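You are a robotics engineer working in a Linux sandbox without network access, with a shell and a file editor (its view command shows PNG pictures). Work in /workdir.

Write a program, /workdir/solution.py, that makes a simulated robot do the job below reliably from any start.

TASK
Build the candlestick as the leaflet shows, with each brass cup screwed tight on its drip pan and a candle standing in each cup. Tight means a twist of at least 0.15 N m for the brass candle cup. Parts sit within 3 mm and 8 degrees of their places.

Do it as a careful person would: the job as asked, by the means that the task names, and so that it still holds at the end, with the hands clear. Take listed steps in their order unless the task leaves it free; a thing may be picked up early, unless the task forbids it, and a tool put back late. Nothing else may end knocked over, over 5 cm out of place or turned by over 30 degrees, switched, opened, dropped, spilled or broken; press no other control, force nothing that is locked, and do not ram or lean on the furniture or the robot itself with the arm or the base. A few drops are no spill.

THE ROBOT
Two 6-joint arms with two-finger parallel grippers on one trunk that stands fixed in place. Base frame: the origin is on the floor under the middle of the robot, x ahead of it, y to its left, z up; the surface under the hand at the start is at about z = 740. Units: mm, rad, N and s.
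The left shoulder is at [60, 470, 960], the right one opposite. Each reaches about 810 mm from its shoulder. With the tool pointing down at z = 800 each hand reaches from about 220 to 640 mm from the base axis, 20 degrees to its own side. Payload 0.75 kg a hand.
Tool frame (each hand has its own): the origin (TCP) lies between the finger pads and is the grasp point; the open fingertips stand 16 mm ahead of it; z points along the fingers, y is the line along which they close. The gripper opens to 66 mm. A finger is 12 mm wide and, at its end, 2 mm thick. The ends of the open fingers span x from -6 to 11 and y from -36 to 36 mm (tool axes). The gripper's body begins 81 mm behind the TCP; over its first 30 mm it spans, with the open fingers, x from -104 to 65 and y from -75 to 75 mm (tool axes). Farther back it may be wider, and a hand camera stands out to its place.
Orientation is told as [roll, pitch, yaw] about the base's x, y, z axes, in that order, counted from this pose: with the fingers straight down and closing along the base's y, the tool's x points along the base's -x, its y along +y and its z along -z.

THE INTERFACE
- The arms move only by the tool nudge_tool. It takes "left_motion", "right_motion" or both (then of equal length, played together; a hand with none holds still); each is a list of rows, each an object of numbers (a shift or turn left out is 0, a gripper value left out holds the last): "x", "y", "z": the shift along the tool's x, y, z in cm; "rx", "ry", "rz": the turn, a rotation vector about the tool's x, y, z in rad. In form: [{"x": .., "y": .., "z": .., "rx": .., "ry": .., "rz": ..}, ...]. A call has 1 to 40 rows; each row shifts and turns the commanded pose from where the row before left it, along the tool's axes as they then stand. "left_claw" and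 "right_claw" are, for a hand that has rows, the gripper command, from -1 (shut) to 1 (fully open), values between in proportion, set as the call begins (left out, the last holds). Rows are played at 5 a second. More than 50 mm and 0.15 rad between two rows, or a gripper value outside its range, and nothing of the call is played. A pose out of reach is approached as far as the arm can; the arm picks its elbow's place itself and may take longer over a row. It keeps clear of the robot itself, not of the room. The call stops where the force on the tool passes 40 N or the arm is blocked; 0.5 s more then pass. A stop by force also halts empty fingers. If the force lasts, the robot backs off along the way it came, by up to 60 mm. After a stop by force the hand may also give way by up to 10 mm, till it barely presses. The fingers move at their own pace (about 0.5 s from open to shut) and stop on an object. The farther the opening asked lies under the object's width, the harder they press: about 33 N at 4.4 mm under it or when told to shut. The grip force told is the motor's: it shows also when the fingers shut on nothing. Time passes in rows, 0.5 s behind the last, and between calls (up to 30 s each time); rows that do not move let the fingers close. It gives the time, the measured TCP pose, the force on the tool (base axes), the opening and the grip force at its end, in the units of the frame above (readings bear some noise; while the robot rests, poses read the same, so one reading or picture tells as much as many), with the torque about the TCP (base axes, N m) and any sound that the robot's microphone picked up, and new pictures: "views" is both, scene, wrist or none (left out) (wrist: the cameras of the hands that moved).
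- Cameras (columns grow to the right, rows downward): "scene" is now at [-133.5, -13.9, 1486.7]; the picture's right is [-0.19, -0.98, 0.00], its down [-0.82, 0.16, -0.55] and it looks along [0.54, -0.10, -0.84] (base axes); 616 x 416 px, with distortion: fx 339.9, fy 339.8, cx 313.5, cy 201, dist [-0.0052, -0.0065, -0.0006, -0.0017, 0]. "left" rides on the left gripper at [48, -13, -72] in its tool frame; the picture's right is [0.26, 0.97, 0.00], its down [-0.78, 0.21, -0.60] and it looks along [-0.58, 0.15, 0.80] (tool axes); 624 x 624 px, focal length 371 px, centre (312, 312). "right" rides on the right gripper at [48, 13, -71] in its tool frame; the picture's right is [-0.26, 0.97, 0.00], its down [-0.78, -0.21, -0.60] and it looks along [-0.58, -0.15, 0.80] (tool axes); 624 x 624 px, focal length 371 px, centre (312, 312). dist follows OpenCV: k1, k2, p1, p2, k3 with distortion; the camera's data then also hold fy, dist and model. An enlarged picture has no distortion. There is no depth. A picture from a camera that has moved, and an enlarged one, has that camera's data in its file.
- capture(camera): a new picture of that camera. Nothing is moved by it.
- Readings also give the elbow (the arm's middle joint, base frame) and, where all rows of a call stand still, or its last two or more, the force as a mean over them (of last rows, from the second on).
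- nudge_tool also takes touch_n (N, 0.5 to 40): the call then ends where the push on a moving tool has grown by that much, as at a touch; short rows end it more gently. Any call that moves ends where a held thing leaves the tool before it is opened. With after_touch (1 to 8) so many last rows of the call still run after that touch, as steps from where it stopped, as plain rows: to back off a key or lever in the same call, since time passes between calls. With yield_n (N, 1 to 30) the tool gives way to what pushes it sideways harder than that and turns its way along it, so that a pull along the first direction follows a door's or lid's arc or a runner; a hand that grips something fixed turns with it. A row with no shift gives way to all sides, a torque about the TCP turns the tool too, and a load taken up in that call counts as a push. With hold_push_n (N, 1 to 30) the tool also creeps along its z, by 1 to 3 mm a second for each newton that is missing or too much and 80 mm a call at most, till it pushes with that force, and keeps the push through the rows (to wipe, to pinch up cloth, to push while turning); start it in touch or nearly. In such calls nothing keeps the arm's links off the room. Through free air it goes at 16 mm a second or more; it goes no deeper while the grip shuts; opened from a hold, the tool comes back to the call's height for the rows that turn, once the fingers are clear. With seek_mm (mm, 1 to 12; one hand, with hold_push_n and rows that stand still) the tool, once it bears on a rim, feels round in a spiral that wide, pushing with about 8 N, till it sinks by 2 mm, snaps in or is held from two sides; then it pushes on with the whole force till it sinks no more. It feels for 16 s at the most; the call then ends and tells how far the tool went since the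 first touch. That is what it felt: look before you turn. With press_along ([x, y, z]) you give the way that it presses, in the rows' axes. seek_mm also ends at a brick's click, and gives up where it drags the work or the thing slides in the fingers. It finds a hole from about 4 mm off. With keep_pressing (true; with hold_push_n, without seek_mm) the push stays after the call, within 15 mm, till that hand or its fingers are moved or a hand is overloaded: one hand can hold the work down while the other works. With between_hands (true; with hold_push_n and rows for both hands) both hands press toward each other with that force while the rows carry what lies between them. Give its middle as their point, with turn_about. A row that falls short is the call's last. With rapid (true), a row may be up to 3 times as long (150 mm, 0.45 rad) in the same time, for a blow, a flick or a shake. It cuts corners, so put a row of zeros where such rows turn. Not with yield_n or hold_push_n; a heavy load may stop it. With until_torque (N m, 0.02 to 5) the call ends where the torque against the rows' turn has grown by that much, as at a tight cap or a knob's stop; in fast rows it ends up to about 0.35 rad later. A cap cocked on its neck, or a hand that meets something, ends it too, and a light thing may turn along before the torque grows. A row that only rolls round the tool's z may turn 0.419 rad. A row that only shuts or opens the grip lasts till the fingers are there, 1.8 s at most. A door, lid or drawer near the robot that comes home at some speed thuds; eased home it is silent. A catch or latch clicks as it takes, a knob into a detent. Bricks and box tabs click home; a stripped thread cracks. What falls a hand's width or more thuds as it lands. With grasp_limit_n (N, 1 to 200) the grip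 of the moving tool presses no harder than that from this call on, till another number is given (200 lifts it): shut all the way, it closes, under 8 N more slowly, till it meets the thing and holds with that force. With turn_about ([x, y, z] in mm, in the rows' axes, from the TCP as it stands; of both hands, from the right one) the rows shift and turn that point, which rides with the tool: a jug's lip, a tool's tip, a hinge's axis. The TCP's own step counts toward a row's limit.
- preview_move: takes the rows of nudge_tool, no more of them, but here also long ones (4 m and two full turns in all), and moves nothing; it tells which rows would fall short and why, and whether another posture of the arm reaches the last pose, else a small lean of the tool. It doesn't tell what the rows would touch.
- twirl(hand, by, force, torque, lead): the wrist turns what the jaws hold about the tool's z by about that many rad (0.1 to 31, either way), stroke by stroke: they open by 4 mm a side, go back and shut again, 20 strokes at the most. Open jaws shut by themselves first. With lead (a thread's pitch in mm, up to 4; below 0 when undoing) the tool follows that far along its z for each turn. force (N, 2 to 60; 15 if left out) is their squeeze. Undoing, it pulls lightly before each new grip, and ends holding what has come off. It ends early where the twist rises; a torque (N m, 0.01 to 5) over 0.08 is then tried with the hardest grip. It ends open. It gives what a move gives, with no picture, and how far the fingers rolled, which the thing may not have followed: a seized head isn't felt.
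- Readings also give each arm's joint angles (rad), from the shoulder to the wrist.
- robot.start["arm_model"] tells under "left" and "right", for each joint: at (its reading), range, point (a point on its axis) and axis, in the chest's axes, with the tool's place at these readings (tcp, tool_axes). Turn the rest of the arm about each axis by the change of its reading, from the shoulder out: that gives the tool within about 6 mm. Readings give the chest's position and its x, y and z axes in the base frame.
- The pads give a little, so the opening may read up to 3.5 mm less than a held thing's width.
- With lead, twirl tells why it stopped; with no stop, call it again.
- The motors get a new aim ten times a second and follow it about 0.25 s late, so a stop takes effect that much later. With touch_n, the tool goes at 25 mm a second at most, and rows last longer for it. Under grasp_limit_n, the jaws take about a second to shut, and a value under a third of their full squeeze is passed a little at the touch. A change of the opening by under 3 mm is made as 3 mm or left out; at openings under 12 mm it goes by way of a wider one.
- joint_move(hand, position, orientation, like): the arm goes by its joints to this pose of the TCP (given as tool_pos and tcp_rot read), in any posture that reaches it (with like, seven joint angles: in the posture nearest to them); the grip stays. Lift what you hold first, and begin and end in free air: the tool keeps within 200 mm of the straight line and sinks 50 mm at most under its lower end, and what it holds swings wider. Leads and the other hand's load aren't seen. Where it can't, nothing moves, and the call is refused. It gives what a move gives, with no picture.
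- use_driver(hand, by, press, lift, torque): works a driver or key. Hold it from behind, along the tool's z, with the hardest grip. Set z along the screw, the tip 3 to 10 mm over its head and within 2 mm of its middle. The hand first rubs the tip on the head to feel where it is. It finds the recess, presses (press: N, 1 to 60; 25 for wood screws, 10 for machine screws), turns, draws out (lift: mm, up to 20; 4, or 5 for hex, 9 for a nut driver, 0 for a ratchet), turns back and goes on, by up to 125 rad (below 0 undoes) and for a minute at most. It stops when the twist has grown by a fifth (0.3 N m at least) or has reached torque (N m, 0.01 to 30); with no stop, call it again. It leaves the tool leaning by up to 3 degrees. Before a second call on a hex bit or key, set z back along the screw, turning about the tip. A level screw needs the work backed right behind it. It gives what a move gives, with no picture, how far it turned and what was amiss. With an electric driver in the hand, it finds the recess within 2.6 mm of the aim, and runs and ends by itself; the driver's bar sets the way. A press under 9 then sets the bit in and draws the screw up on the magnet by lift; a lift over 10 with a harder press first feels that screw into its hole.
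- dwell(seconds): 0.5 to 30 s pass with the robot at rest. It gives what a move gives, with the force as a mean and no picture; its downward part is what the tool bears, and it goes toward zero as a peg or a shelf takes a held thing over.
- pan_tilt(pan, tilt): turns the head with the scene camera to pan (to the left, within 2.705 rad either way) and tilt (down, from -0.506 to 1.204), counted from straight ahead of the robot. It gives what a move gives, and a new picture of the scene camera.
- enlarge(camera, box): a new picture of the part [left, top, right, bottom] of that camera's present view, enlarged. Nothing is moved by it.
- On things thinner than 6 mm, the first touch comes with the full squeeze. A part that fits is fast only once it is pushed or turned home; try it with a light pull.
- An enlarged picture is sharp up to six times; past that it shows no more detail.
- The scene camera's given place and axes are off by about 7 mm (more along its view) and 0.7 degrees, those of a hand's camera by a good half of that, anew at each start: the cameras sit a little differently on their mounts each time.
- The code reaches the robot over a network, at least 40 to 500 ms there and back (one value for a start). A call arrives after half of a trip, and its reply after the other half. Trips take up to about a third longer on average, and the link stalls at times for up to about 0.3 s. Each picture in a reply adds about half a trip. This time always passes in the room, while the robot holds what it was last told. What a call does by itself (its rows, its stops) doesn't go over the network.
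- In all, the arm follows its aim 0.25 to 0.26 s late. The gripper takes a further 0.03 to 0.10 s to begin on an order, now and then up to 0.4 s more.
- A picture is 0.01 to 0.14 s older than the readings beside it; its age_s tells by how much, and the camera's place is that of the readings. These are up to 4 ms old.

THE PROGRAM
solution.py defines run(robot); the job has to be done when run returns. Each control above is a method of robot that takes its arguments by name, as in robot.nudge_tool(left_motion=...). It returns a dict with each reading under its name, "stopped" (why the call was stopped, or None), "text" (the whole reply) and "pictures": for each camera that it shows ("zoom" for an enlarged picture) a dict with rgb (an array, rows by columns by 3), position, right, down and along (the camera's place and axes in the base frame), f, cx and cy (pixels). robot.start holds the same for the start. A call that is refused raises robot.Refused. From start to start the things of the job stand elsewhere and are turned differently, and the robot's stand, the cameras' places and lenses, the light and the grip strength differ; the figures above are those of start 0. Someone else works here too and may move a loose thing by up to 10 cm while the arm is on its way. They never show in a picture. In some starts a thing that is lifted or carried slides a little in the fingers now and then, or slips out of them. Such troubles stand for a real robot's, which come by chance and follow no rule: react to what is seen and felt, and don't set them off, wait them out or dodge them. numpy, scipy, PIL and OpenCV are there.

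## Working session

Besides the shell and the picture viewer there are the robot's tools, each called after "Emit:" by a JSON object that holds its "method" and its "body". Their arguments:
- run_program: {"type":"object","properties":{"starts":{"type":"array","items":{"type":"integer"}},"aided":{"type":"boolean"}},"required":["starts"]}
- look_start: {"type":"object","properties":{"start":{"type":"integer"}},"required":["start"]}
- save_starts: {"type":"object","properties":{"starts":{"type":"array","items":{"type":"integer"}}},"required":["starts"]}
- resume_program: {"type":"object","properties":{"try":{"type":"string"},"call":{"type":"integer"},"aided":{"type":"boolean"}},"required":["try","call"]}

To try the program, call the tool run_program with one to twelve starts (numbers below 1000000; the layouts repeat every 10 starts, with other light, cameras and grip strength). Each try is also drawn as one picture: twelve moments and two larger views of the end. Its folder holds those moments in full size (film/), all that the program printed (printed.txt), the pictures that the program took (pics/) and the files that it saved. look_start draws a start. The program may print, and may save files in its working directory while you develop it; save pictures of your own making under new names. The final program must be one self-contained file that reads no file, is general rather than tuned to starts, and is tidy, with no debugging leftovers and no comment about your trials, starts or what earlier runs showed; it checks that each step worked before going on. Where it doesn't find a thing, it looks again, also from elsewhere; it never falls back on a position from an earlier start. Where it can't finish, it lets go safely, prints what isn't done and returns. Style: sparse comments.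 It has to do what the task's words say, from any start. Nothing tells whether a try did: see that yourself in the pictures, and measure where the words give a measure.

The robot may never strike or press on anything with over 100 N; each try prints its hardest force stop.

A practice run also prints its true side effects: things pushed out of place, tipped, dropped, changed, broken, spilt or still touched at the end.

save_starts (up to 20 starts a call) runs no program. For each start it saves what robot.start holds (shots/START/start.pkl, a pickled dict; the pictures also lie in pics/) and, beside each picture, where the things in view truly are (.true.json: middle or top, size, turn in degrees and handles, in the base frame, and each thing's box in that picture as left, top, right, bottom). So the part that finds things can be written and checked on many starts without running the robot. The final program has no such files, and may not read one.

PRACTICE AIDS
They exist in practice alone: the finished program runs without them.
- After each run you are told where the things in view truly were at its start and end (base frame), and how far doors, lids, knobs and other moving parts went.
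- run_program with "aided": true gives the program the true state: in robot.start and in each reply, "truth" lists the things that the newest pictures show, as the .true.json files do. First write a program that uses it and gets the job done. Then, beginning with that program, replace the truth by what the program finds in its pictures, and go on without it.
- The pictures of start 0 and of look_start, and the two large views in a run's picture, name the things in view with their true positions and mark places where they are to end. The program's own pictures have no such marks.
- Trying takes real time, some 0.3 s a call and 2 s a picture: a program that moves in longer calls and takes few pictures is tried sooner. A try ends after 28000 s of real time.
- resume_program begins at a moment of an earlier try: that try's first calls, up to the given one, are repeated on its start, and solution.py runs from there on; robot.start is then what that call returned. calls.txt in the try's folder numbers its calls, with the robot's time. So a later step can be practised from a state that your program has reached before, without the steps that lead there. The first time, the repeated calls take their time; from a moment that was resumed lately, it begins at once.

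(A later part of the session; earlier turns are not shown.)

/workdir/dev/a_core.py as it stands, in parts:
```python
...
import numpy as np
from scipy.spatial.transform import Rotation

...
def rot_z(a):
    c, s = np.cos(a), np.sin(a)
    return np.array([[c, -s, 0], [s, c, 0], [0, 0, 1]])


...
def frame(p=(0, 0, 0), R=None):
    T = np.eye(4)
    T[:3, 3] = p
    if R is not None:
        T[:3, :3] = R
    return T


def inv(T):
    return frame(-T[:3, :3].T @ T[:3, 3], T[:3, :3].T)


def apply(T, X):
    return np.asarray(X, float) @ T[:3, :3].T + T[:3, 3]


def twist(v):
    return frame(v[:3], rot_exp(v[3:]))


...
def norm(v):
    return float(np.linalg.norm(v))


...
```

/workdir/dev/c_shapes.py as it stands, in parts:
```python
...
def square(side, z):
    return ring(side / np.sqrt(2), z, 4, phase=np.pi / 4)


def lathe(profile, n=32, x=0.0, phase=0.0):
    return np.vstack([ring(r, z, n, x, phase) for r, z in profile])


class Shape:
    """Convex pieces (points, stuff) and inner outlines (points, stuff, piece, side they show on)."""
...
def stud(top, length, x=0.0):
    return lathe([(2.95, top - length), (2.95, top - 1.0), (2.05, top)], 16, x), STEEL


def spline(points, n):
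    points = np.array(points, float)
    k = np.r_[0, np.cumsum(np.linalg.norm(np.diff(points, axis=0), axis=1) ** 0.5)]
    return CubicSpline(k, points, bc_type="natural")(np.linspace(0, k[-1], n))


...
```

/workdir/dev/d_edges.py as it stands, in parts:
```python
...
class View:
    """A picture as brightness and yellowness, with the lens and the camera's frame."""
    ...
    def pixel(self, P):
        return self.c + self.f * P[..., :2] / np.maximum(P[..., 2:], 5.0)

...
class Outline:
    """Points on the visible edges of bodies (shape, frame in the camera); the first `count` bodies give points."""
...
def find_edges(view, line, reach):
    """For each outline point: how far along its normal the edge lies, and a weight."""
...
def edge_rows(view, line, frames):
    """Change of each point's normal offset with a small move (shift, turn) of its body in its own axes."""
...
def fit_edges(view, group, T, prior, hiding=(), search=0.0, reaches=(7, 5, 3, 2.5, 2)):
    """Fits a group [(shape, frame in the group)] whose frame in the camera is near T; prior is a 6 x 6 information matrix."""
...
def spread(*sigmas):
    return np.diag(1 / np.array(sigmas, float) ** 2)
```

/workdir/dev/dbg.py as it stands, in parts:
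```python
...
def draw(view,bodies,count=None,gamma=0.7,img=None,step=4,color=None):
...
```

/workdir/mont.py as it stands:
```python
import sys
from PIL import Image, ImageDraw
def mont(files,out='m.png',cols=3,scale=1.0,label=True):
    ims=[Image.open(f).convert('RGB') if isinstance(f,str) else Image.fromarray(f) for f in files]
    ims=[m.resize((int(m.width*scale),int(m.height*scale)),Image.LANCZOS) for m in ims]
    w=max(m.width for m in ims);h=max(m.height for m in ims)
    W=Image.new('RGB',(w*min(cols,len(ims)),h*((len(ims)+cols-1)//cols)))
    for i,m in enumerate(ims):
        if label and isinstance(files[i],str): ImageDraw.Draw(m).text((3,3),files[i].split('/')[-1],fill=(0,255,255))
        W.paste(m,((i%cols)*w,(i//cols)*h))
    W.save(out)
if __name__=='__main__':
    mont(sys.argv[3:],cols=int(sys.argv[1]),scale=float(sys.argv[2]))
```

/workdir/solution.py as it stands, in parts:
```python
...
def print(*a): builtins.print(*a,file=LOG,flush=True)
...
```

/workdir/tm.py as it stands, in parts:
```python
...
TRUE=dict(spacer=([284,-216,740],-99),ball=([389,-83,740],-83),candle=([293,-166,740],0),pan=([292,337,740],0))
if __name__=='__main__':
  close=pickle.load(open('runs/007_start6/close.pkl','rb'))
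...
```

View /workdir/start0/pics/000_scene.png

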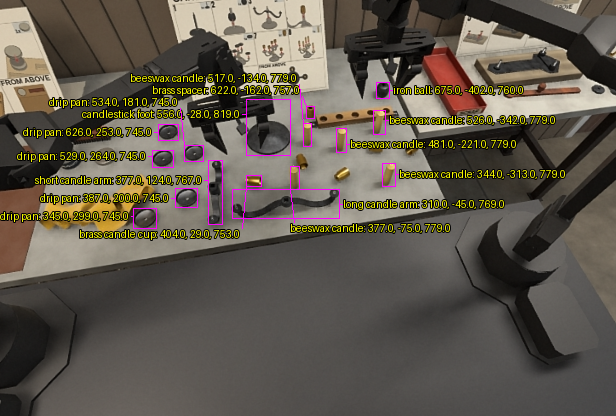

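```bash
cd /workdir && cat > t6.py <<'E'
import pickle,sys
from mont import mont
d=pickle.load(open(f'runs/006_start{sys.argv[1]}/survey.pkl','rb'))
print(type(d), d.keys() if isinstance(d,dict) else len(d))
tiles=d['tiles'] if isinstance(d,dict) else d[0]
for t in tiles: print({k:v for k,v in t.items() if k!='rgb'},t['rgb'].shape)
mont([t['rgb'] for t in tiles[1:]],cols=3)
E
python3 t6.py 0; cp m.png m2.png; python3 t6.py 7 >/dev/null
```

```text
<class 'dict'> dict_keys(['tiles', 'truth'])
{'position': array([-1.2510e+02,  1.0000e-01,  1.4954e+03]), 'right': array([ 0.0014, -1.    ,  0.    ]), 'down': array([-0.7695, -0.0011, -0.6387]), 'along': array([ 0.6387,  0.0009, -0.7695]), 'f': 339.9, 'cx': 313.5, 'cy': 201.0, 'fy': 339.8, 'dist': array([-0.0052, -0.0065, -0.0006, -0.0017,  0.    ]), 'model': 'radial', 'age_s': 0.015} (416, 616, 3)
{'position': array([-1.2510e+02,  1.0000e-01,  1.4954e+03]), 'right': array([ 0.0015, -1.    ,  0.    ]), 'down': array([-0.7694, -0.0012, -0.6387]), 'along': array([ 0.6387,  0.001 , -0.7694]), 'f': 1300.4, 'cx': 763.1, 'cy': 357.6, 'age_s': 0.018} (417, 616, 3)
{'position': array([-1.2510e+02,  1.0000e-01,  1.4954e+03]), 'right': array([ 0.0015, -1.    ,  0.    ]), 'down': array([-0.7694, -0.0012, -0.6387]), 'along': array([ 0.6387,  0.001 , -0.7694]), 'f': 1298.7, 'cx': 307.4, 'cy': 355.7, 'age_s': 0.035} (417, 616, 3)
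{'position': array([-1.2510e+02,  1.0000e-01,  1.4954e+03]), 'right': array([ 0.0015, -1.    ,  0.    ]), 'down': array([-0.7694, -0.0012, -0.6387]), 'along': array([ 0.6387,  0.001 , -0.7694]), 'f': 1290.8, 'cx': -146.5, 'cy': 355.1, 'age_s': 0.018} (417, 616, 3)
{'position': array([-1.2510e+02,  1.0000e-01,  1.4954e+03]), 'right': array([ 0.0015, -1.    ,  0.    ]), 'down': array([-0.7694, -0.0012, -0.6387]), 'along': array([ 0.6387,  0.001 , -0.7694]), 'f': 1295.7, 'cx': 868.6, 'cy': 45.7, 'age_s': 0.045} (417, 616, 3)
{'position': array([-1.2510e+02,  1.0000e-01,  1.4954e+03]), 'right': array([ 0.0015, -1.    ,  0.    ]), 'down': array([-0.7694, -0.0012, -0.6387]), 'along': array([ 0.6387,  0.001 , -0.7694]), 'f': 1297.7, 'cx': 307.3, 'cy': 45.8, 'age_s': 0.015} (417, 616, 3)
{'position': array([-1.2510e+02,  1.0000e-01,  1.4954e+03]), 'right': array([ 0.0015, -1.    ,  0.    ]), 'down': array([-0.7694, -0.0012, -0.6387]), 'along': array([ 0.6387,  0.001 , -0.7694]), 'f': 1285.4, 'cx': -252.0, 'cy': 46.0, 'age_s': 0.018} (417, 616, 3)
```

View /workdir/m2.png

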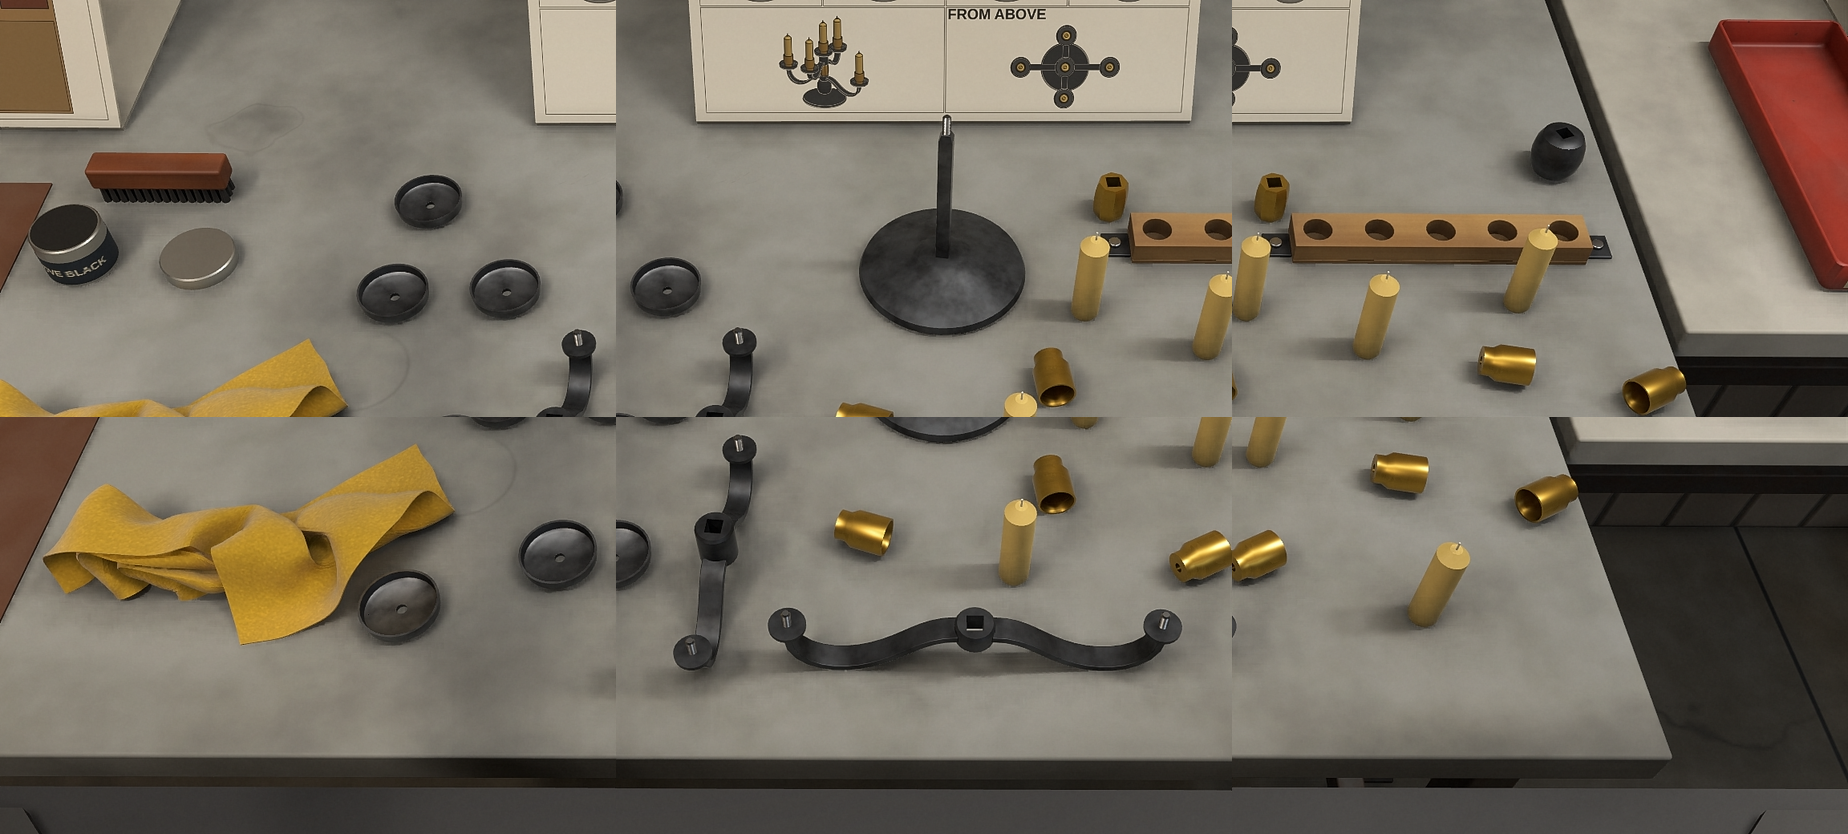

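View /workdir/m.png

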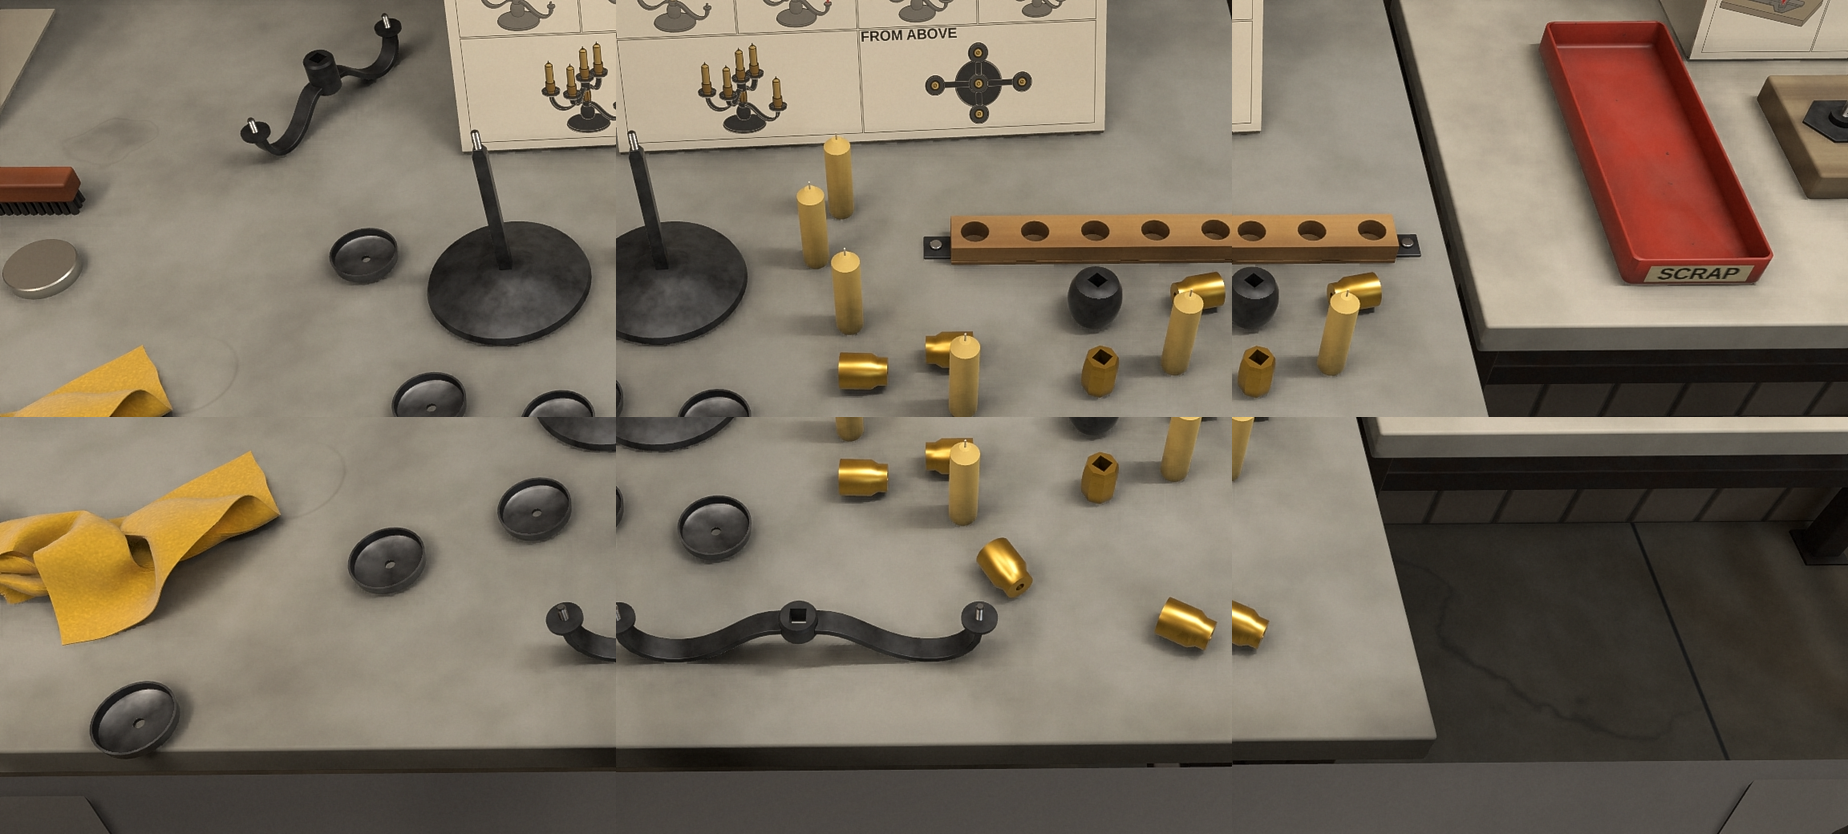

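```bash
cd /workdir && cat > t7.py <<'E'
import pickle,sys,numpy as np
from mont import mont
close=pickle.load(open('runs/007_start6/close.pkl','rb'))
g=lambda a:(255*(a/255.)**0.6).astype(np.uint8)
print([(i,c[0]) for i,c in enumerate(close)])
mont([g(close[i][4]['rgb']) for i in (6,10,12,13,14,15)],cols=3)
mont([g(close[i][4]['rgb']) for i in (16,4,8)]+[g(r['pictures'][h]['rgb']) for h,r in pickle.load(open('runs/007_start6/fingers.pkl','rb'))[:3]],out='m2.png',cols=3)
E
python3 t7.py
```

```text
[(0, 'spacer'), (1, 'spacer'), (2, 'ball'), (3, 'ball'), (4, 'candle'), (5, 'pan'), (6, 'pan'), (7, 'cup'), (8, 'cup'), (9, 'hub'), (10, 'hub'), (11, 'end'), (12, 'end'), (13, 'long'), (14, 'foot'), (15, 'foot2'), (16, 'short')]
```

View /workdir/m.png

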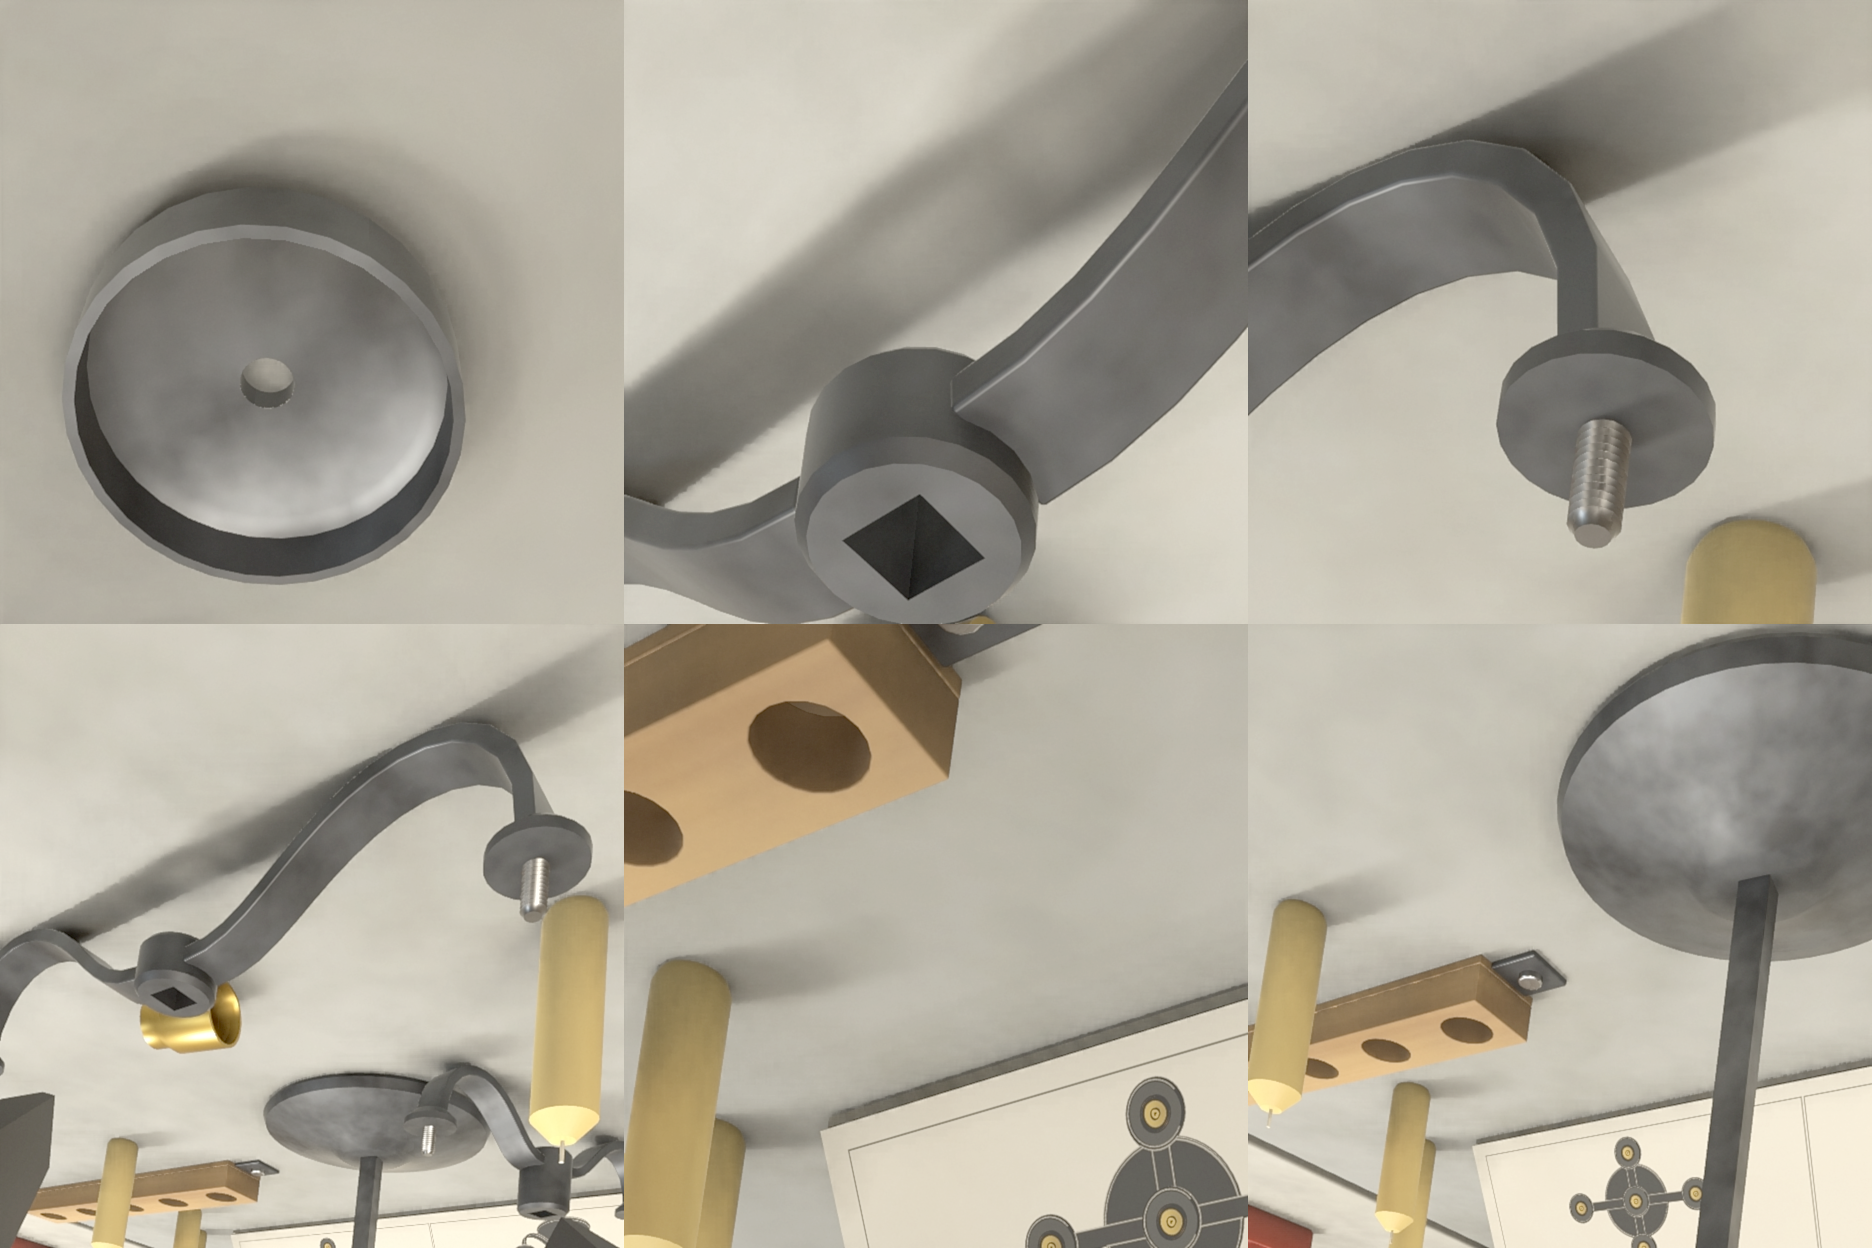

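View /workdir/m2.png

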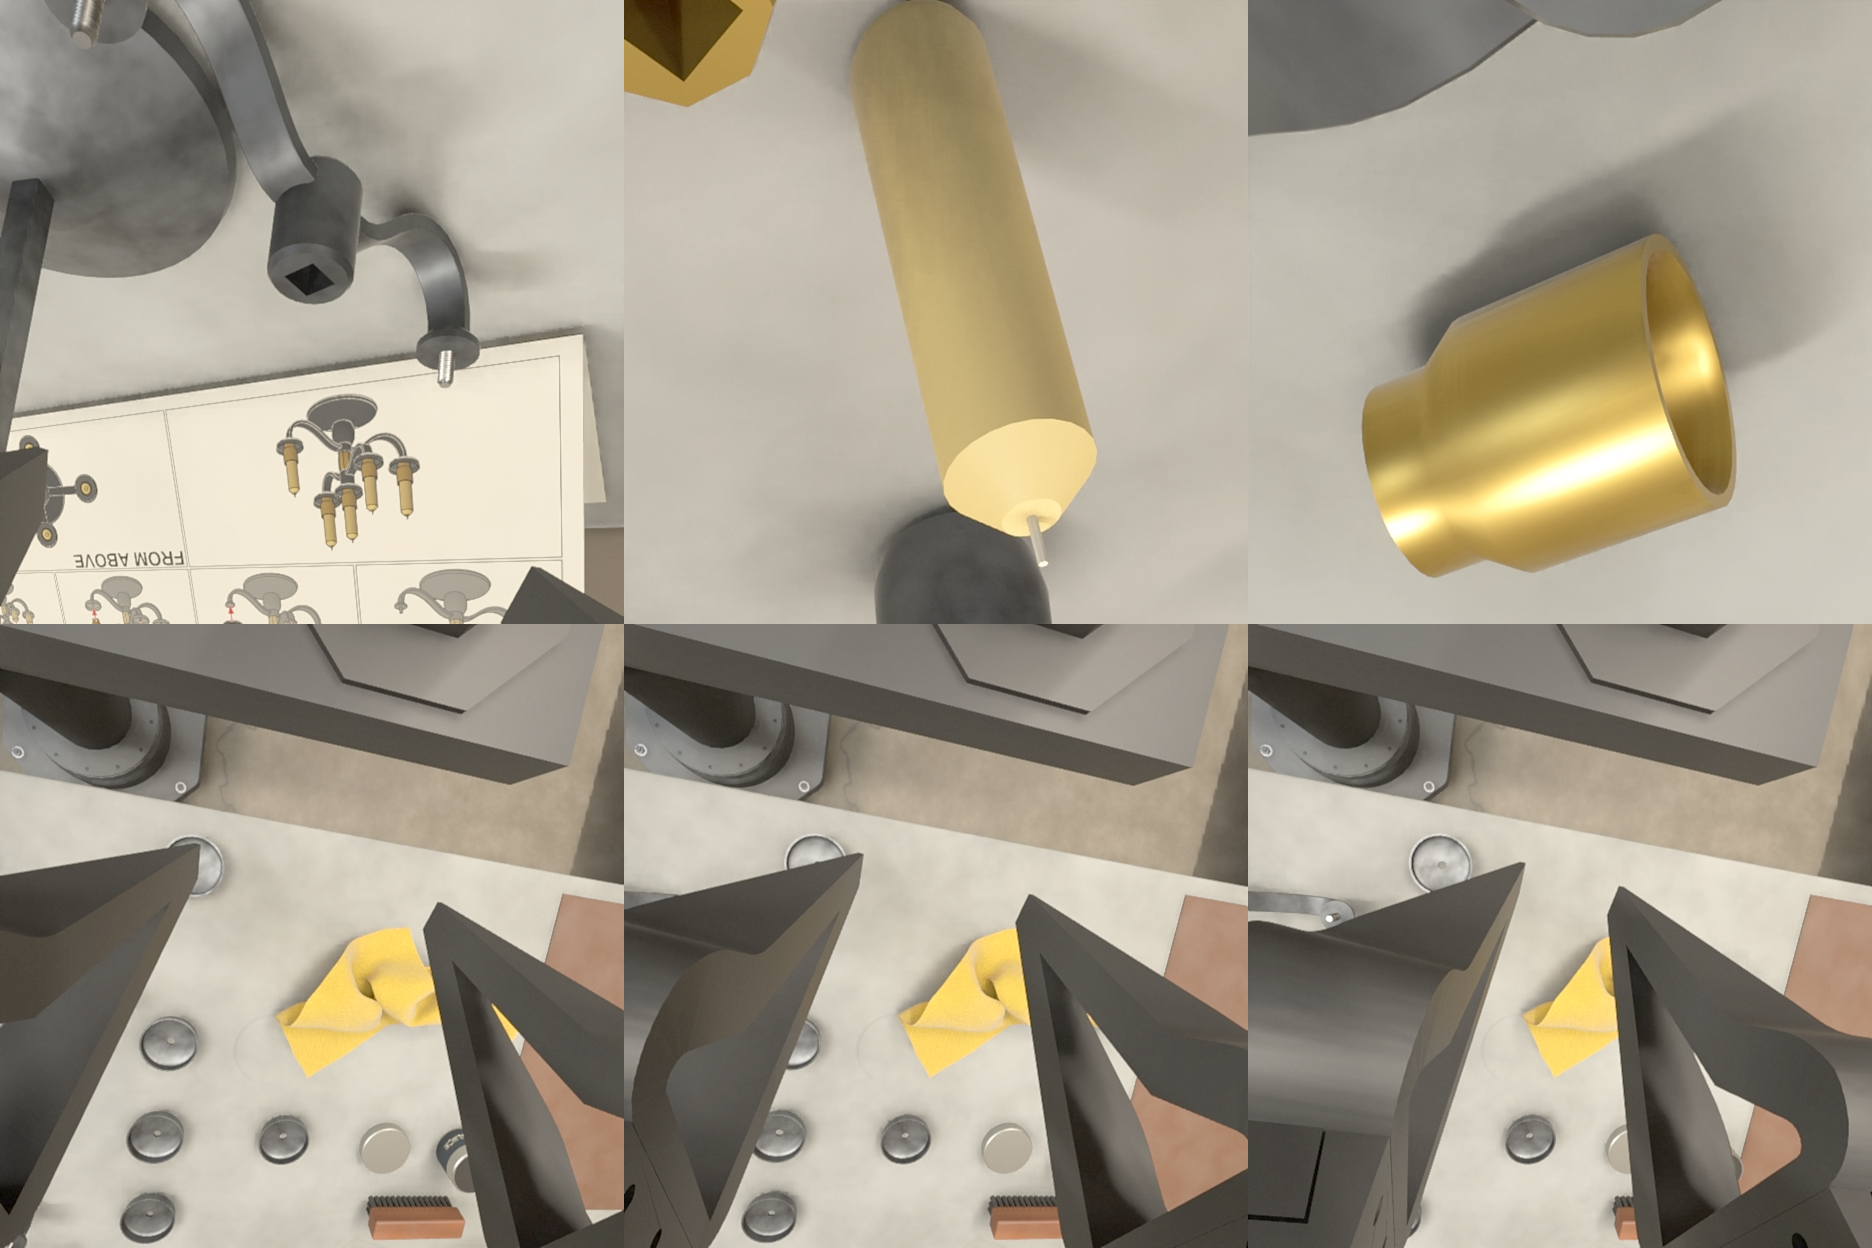

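```bash
cd /workdir && sed -i 's/^from scipy.spatial.transform import Rotation/from scipy.interpolate import CubicSpline\nfrom scipy.spatial.transform import Rotation/' dev/a_core.py && cat > t8.py <<'E'
for f in('a_core','c_shapes','d_edges','dbg'): exec(open(f'/workdir/dev/{f}.py').read())
from scipy.optimize import least_squares
close=pickle.load(open('runs/007_start6/close.pkl','rb'))
# manual points in the 'long' zoom (montage offset 0,624)
v=View.of(close[13][4]); print(v.f,v.c,v.T)
T=frame([344,152,740],rot_z(np.radians(91)))
def f(x):
    C=v.T@twist(x[:6]); pr=lambda X:v.pixel(apply(inv(C),X))
    hb=x[6]
    X=np.array([apply(T,[117.5,0,57]),apply(T,[117.5,0,41.5]),apply(T,[0,0,hb]),[421,253,819],[421,253,744],[517,-75,819],[517,-75,744],[398,101,753],[548,103,762],[569,194,783]])
    uv=np.array([[533,917],[537,858],[173,997],[561,1162],[576,912],[112,1243],[121,1146],[190,1018],[372,1157],[541,1213]])-[0,624]
    w=np.array([1,1,1,1,.3,.0,.3,.3,.3,.3])[:,None]
    return np.r_[((pr(X)-uv)*w).ravel(),x[:3]/10,x[3:6]/.05]
s=least_squares(f,[0,0,0,0,0,0,35]); print(s.x,s.fun)
C=v.T@twist(s.x[:6]); v.T=inv(T)@C
# near side face of the strap y=+8 or -8
print(v.T[:3,3])
side=8*np.sign(v.T[1,3])
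for uv in [(186,950),(215,935),(250,890),(290,835),(330,795),(380,758),(430,733),(465,728),(495,738),(513,755),(523,785),(524,812)]:
    d=v.ray(np.array(uv)-[0,624]); print((v.T[:3,3]+d*(side-v.T[1,3])/d[1]))
E
python3 t8.py
```

```text
793.1 [292.3 666.2] [[  0.53   0.23   0.82 189.9 ]
 [  0.83   0.08  -0.55 332.6 ]
 [ -0.19   0.97  -0.15 922.  ]
 [  0.     0.     0.     1.  ]]
[ 6.32 -2.88  5.87  0.05 -0.06  0.03 47.65] [-1.33  2.21  2.23  0.   -3.16 -0.69  0.49 -5.19  2.77  7.89 -0.    0.    1.31  0.4   0.36 -0.41  0.78  3.99  1.3  -0.38  0.63 -0.29  0.59  1.07 -1.21  0.69]
[184.9  143.42 177.15]
[13.13  8.   40.24]
[24.58  8.   38.61]
[35.38  8.   27.44]
[46.93  8.   13.95]
[59.02  8.    6.23]
[73.98  8.    1.52]
[88.38  8.    1.04]
[98.27  8.    4.59]
[106.74   8.    11.66]
[111.92   8.    18.81]
[115.34   8.    28.3 ]
[116.41   8.    35.7 ]
```

```bash
cd /workdir && cat > tm2.py <<'E'
for f in('a_core','c_shapes','d_edges','dbg'): exec(open(f'/workdir/dev/{f}.py').read())
from scipy.optimize import least_squares
close=pickle.load(open('runs/007_start6/close.pkl','rb'))
def fitdims(mk,p,obs,reaches=(14,10,8,6,5,4,3,3,2,2),lamp=3,extra=None):
    p=np.array(p,float)
    for reach in reaches:
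        A=[];b=[]
        for i,(v,T,*hid) in enumerate(obs):
            sh=mk(p); L=Outline(v,[(sh,T)]+(hid[0] if hid else []),1,4); off,w=find_edges(v,L,reach); J=edge_rows(v,L,[T])
            Jp=np.zeros((len(off),len(p)))
            for k in range(len(p)):
                dV=mk(p+np.eye(len(p))[k]*.01).V-sh.V; Jp[:,k]=(J[:,:3]*(dV[L.a]*(1-L.mix)+dV[L.b]*L.mix)).sum(1)/.01
            M=np.zeros((len(off),6*len(obs))); M[:,6*i:6*i+6]=J; w=np.sqrt(w)/(1+(off/(reach*.5))**2)
            A.append(np.c_[M,Jp]*w[:,None]);b.append(off*w)
        A=np.vstack(A);b=np.concatenate(b); lam=np.r_[np.tile([.1,.1,.1,300,300,300],len(obs)),np.ones(len(p))*lamp]
        x=np.linalg.solve(A.T@A+np.diag(lam),A.T@b)
        for i,o in enumerate(obs): o[1]=o[1]@twist(x[6*i:6*i+6])
        p+=x[6*len(obs):]
    return p
def arm(hub0,hub1,reach,seat,top,path,width,thick,rh,cham,plate,rp,hole):
    pieces=[(lathe([(rh,hub0),(rh,hub1-cham),(rh-cham,hub1)],24),IRON)]
    loops=[(square(hole,hub1),LINE,0,1)]
    line=spline(path,17); along=np.gradient(line,axis=0)
    across=along[:,::-1]*[-1,1]/np.linalg.norm(along,axis=1)[:,None]
    for s in(1,-1):
        cuts=[[[s*q[0],y,q[1]] for q in(p+n*thick/2,p-n*thick/2) for y in(-width/2,width/2)] for p,n in zip(line,across)]
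        pieces+=[(np.array(a+b),IRON) for a,b in zip(cuts,cuts[1:])]
        pieces+=[(lathe([(rp,seat-plate),(rp,seat)],24,s*reach),IRON),stud(top,top-seat,s*reach)]
    return Shape(pieces,loops)
def mkl(p): return arm(p[0],p[1],117.5,p[2],57,[(10,p[3]),(25,p[4]),(45,p[5]),(65,p[6]),(85,p[7]),(p[8],9),(p[9],22),(p[10],39)],*p[11:])
if __name__=='__main__':
    p=[30,47,41.5,39,36,17,4,2,103,113,116.5,16,4,12.4,1.5,3.5,12.4,10.8]
    T=frame([344,152,740],rot_z(np.radians(91)))
    obs=[]
    D=twist([6.32,-2.88,5.87,0.05,-0.06,0.03])
    for i in(13,9,10,11,12):
        v=View.of(close[i][4]); f=fit_edges(v,[(mkl(p),np.eye(4))],inv(v.T@D)@T,spread(10,10,10,.03,.03,.03),search=90,reaches=(25,18,12,8,6,4,3)); print(f.share,f.count)
        obs.append([v,f.T])
        v=View.of(close[i][3]['pictures'][close[i][2]])
    p=fitdims(mkl,p,obs); print(p)
    mont([draw(v,[(mkl(p),T)],step=6) for v,T in obs],cols=3)
E
python3 tm2.py
```

```text
0.2611683848797251 76
0.2350230414746544 51
0.2687224669603524 61
0.8322147651006712 124
0.3308550185873606 89
[ 32.59  46.66  44.55  38.7   35.94  21.69   8.06   3.44 104.05 114.2  117.45  15.4    4.54  12.82   1.47   3.45  11.78  10.75]
```

View /workdir/m.png

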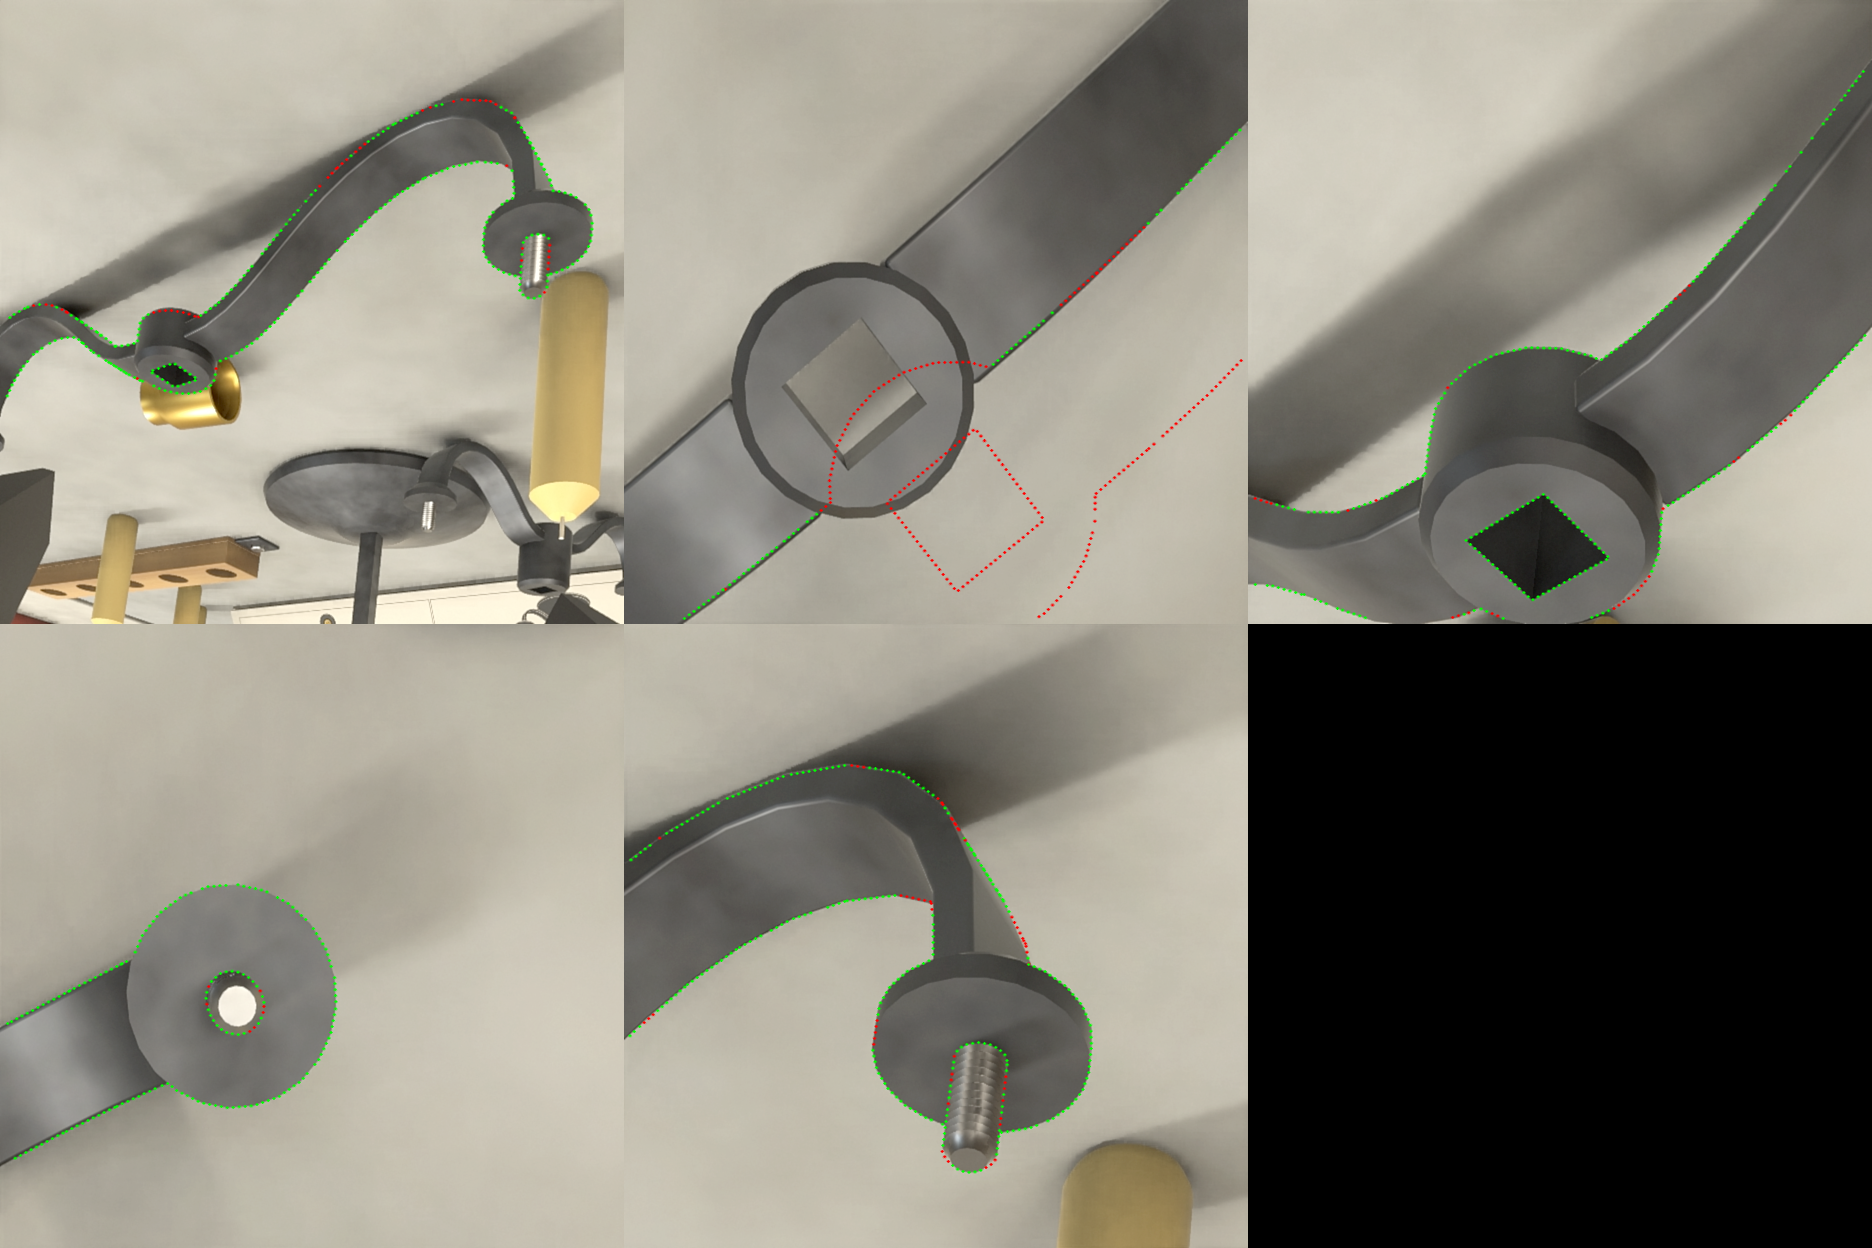

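```bash
cd /workdir && cat > t7.py <<'E'
import pickle,sys,numpy as np
from mont import mont
g=lambda a:(255*(a/255.)**0.55).astype(np.uint8)
F=pickle.load(open('runs/007_start6/fingers.pkl','rb'))
print([r[h+'_gripper_width'] for h,r in F])
mont([g(r['pictures'][h]['rgb'][200:]) for h,r in [F[i] for i in(3,7,4,6)]],cols=2,scale=1.5)
for f in('a_core','c_shapes','d_edges','dbg'): exec(open(f'/workdir/dev/{f}.py').read())
for h,r in F[::4]:
    v=View.of(r['pictures'][h]); T=frame(r[h+'_tool_pos'],Rotation.from_euler('xyz',r[h+'_tcp_rot']).as_matrix()@np.diag([-1,1,-1]))
    print(np.round(inv(T)@v.T,4).tolist())
import pprint; pprint.pprint({k:v for k,v in pickle.load(open('shots/0/start.pkl','rb')).items() if k not in('pictures','text','arm_model')})
E
python3 t7.py
```

```text
[65.9, 46.0, 26.1, 0.0, 65.9, 46.0, 26.1, 0.0]
[[0.2552, -0.776, -0.5768, 47.3378], [0.9669, 0.2053, 0.1516, -11.7374], [0.0007, -0.5964, 0.8027, -72.1594], [0.0, 0.0, 0.0, 1.0]]
[[-0.2574, -0.7753, -0.5767, 47.9799], [0.9663, -0.2059, -0.1545, 11.9711], [0.001, -0.597, 0.8022, -72.6248], [0.0, 0.0, 0.0, 1.0]]
{'chest axes': [[1.0, 0.0, 0.0], [0.0, 1.0, 0.0], [0.0, 0.0, 1.0]],
 'chest position': [0.0, 0.0, 960.0],
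 'head pan, tilt': [-0.187, 0.99],
 'left_elbow': [189.0, 275.8, 1159.1],
 'left_ft_force': [-0.4, -0.2, -0.7],
 'left_grip_force': 0.0,
 'left_gripper_width': 66.0,
 'left_joint angles': [0.984, 0.667, 0.0, 0.911, 0.002, 1.578, 0.983],
 'left_tcp_rot': [0.012, 0.009, -0.002],
 'left_tool_pos': [352.7, 28.9, 957.0],
 'left_wrist_torque': [-0.04, -0.03, -0.02],
 'right_elbow': [125.0, -423.0, 1254.8],
 'right_ft_force': [-0.2, -0.2, -0.7],
 'right_grip_force': 0.1,
 'right_gripper_width': 66.0,
 'right_joint angles': [0.62, 0.07, 0.0, 1.548, 0.0, 1.534, 0.618],
 'right_tcp_rot': [-0.007, 0.007, 0.0],
 'right_tool_pos': [367.8, -250.5, 1041.6],
 'right_wrist_torque': [0.0, -0.02, -0.03],
 'stopped': None,
 'time_s': 0.0}
```

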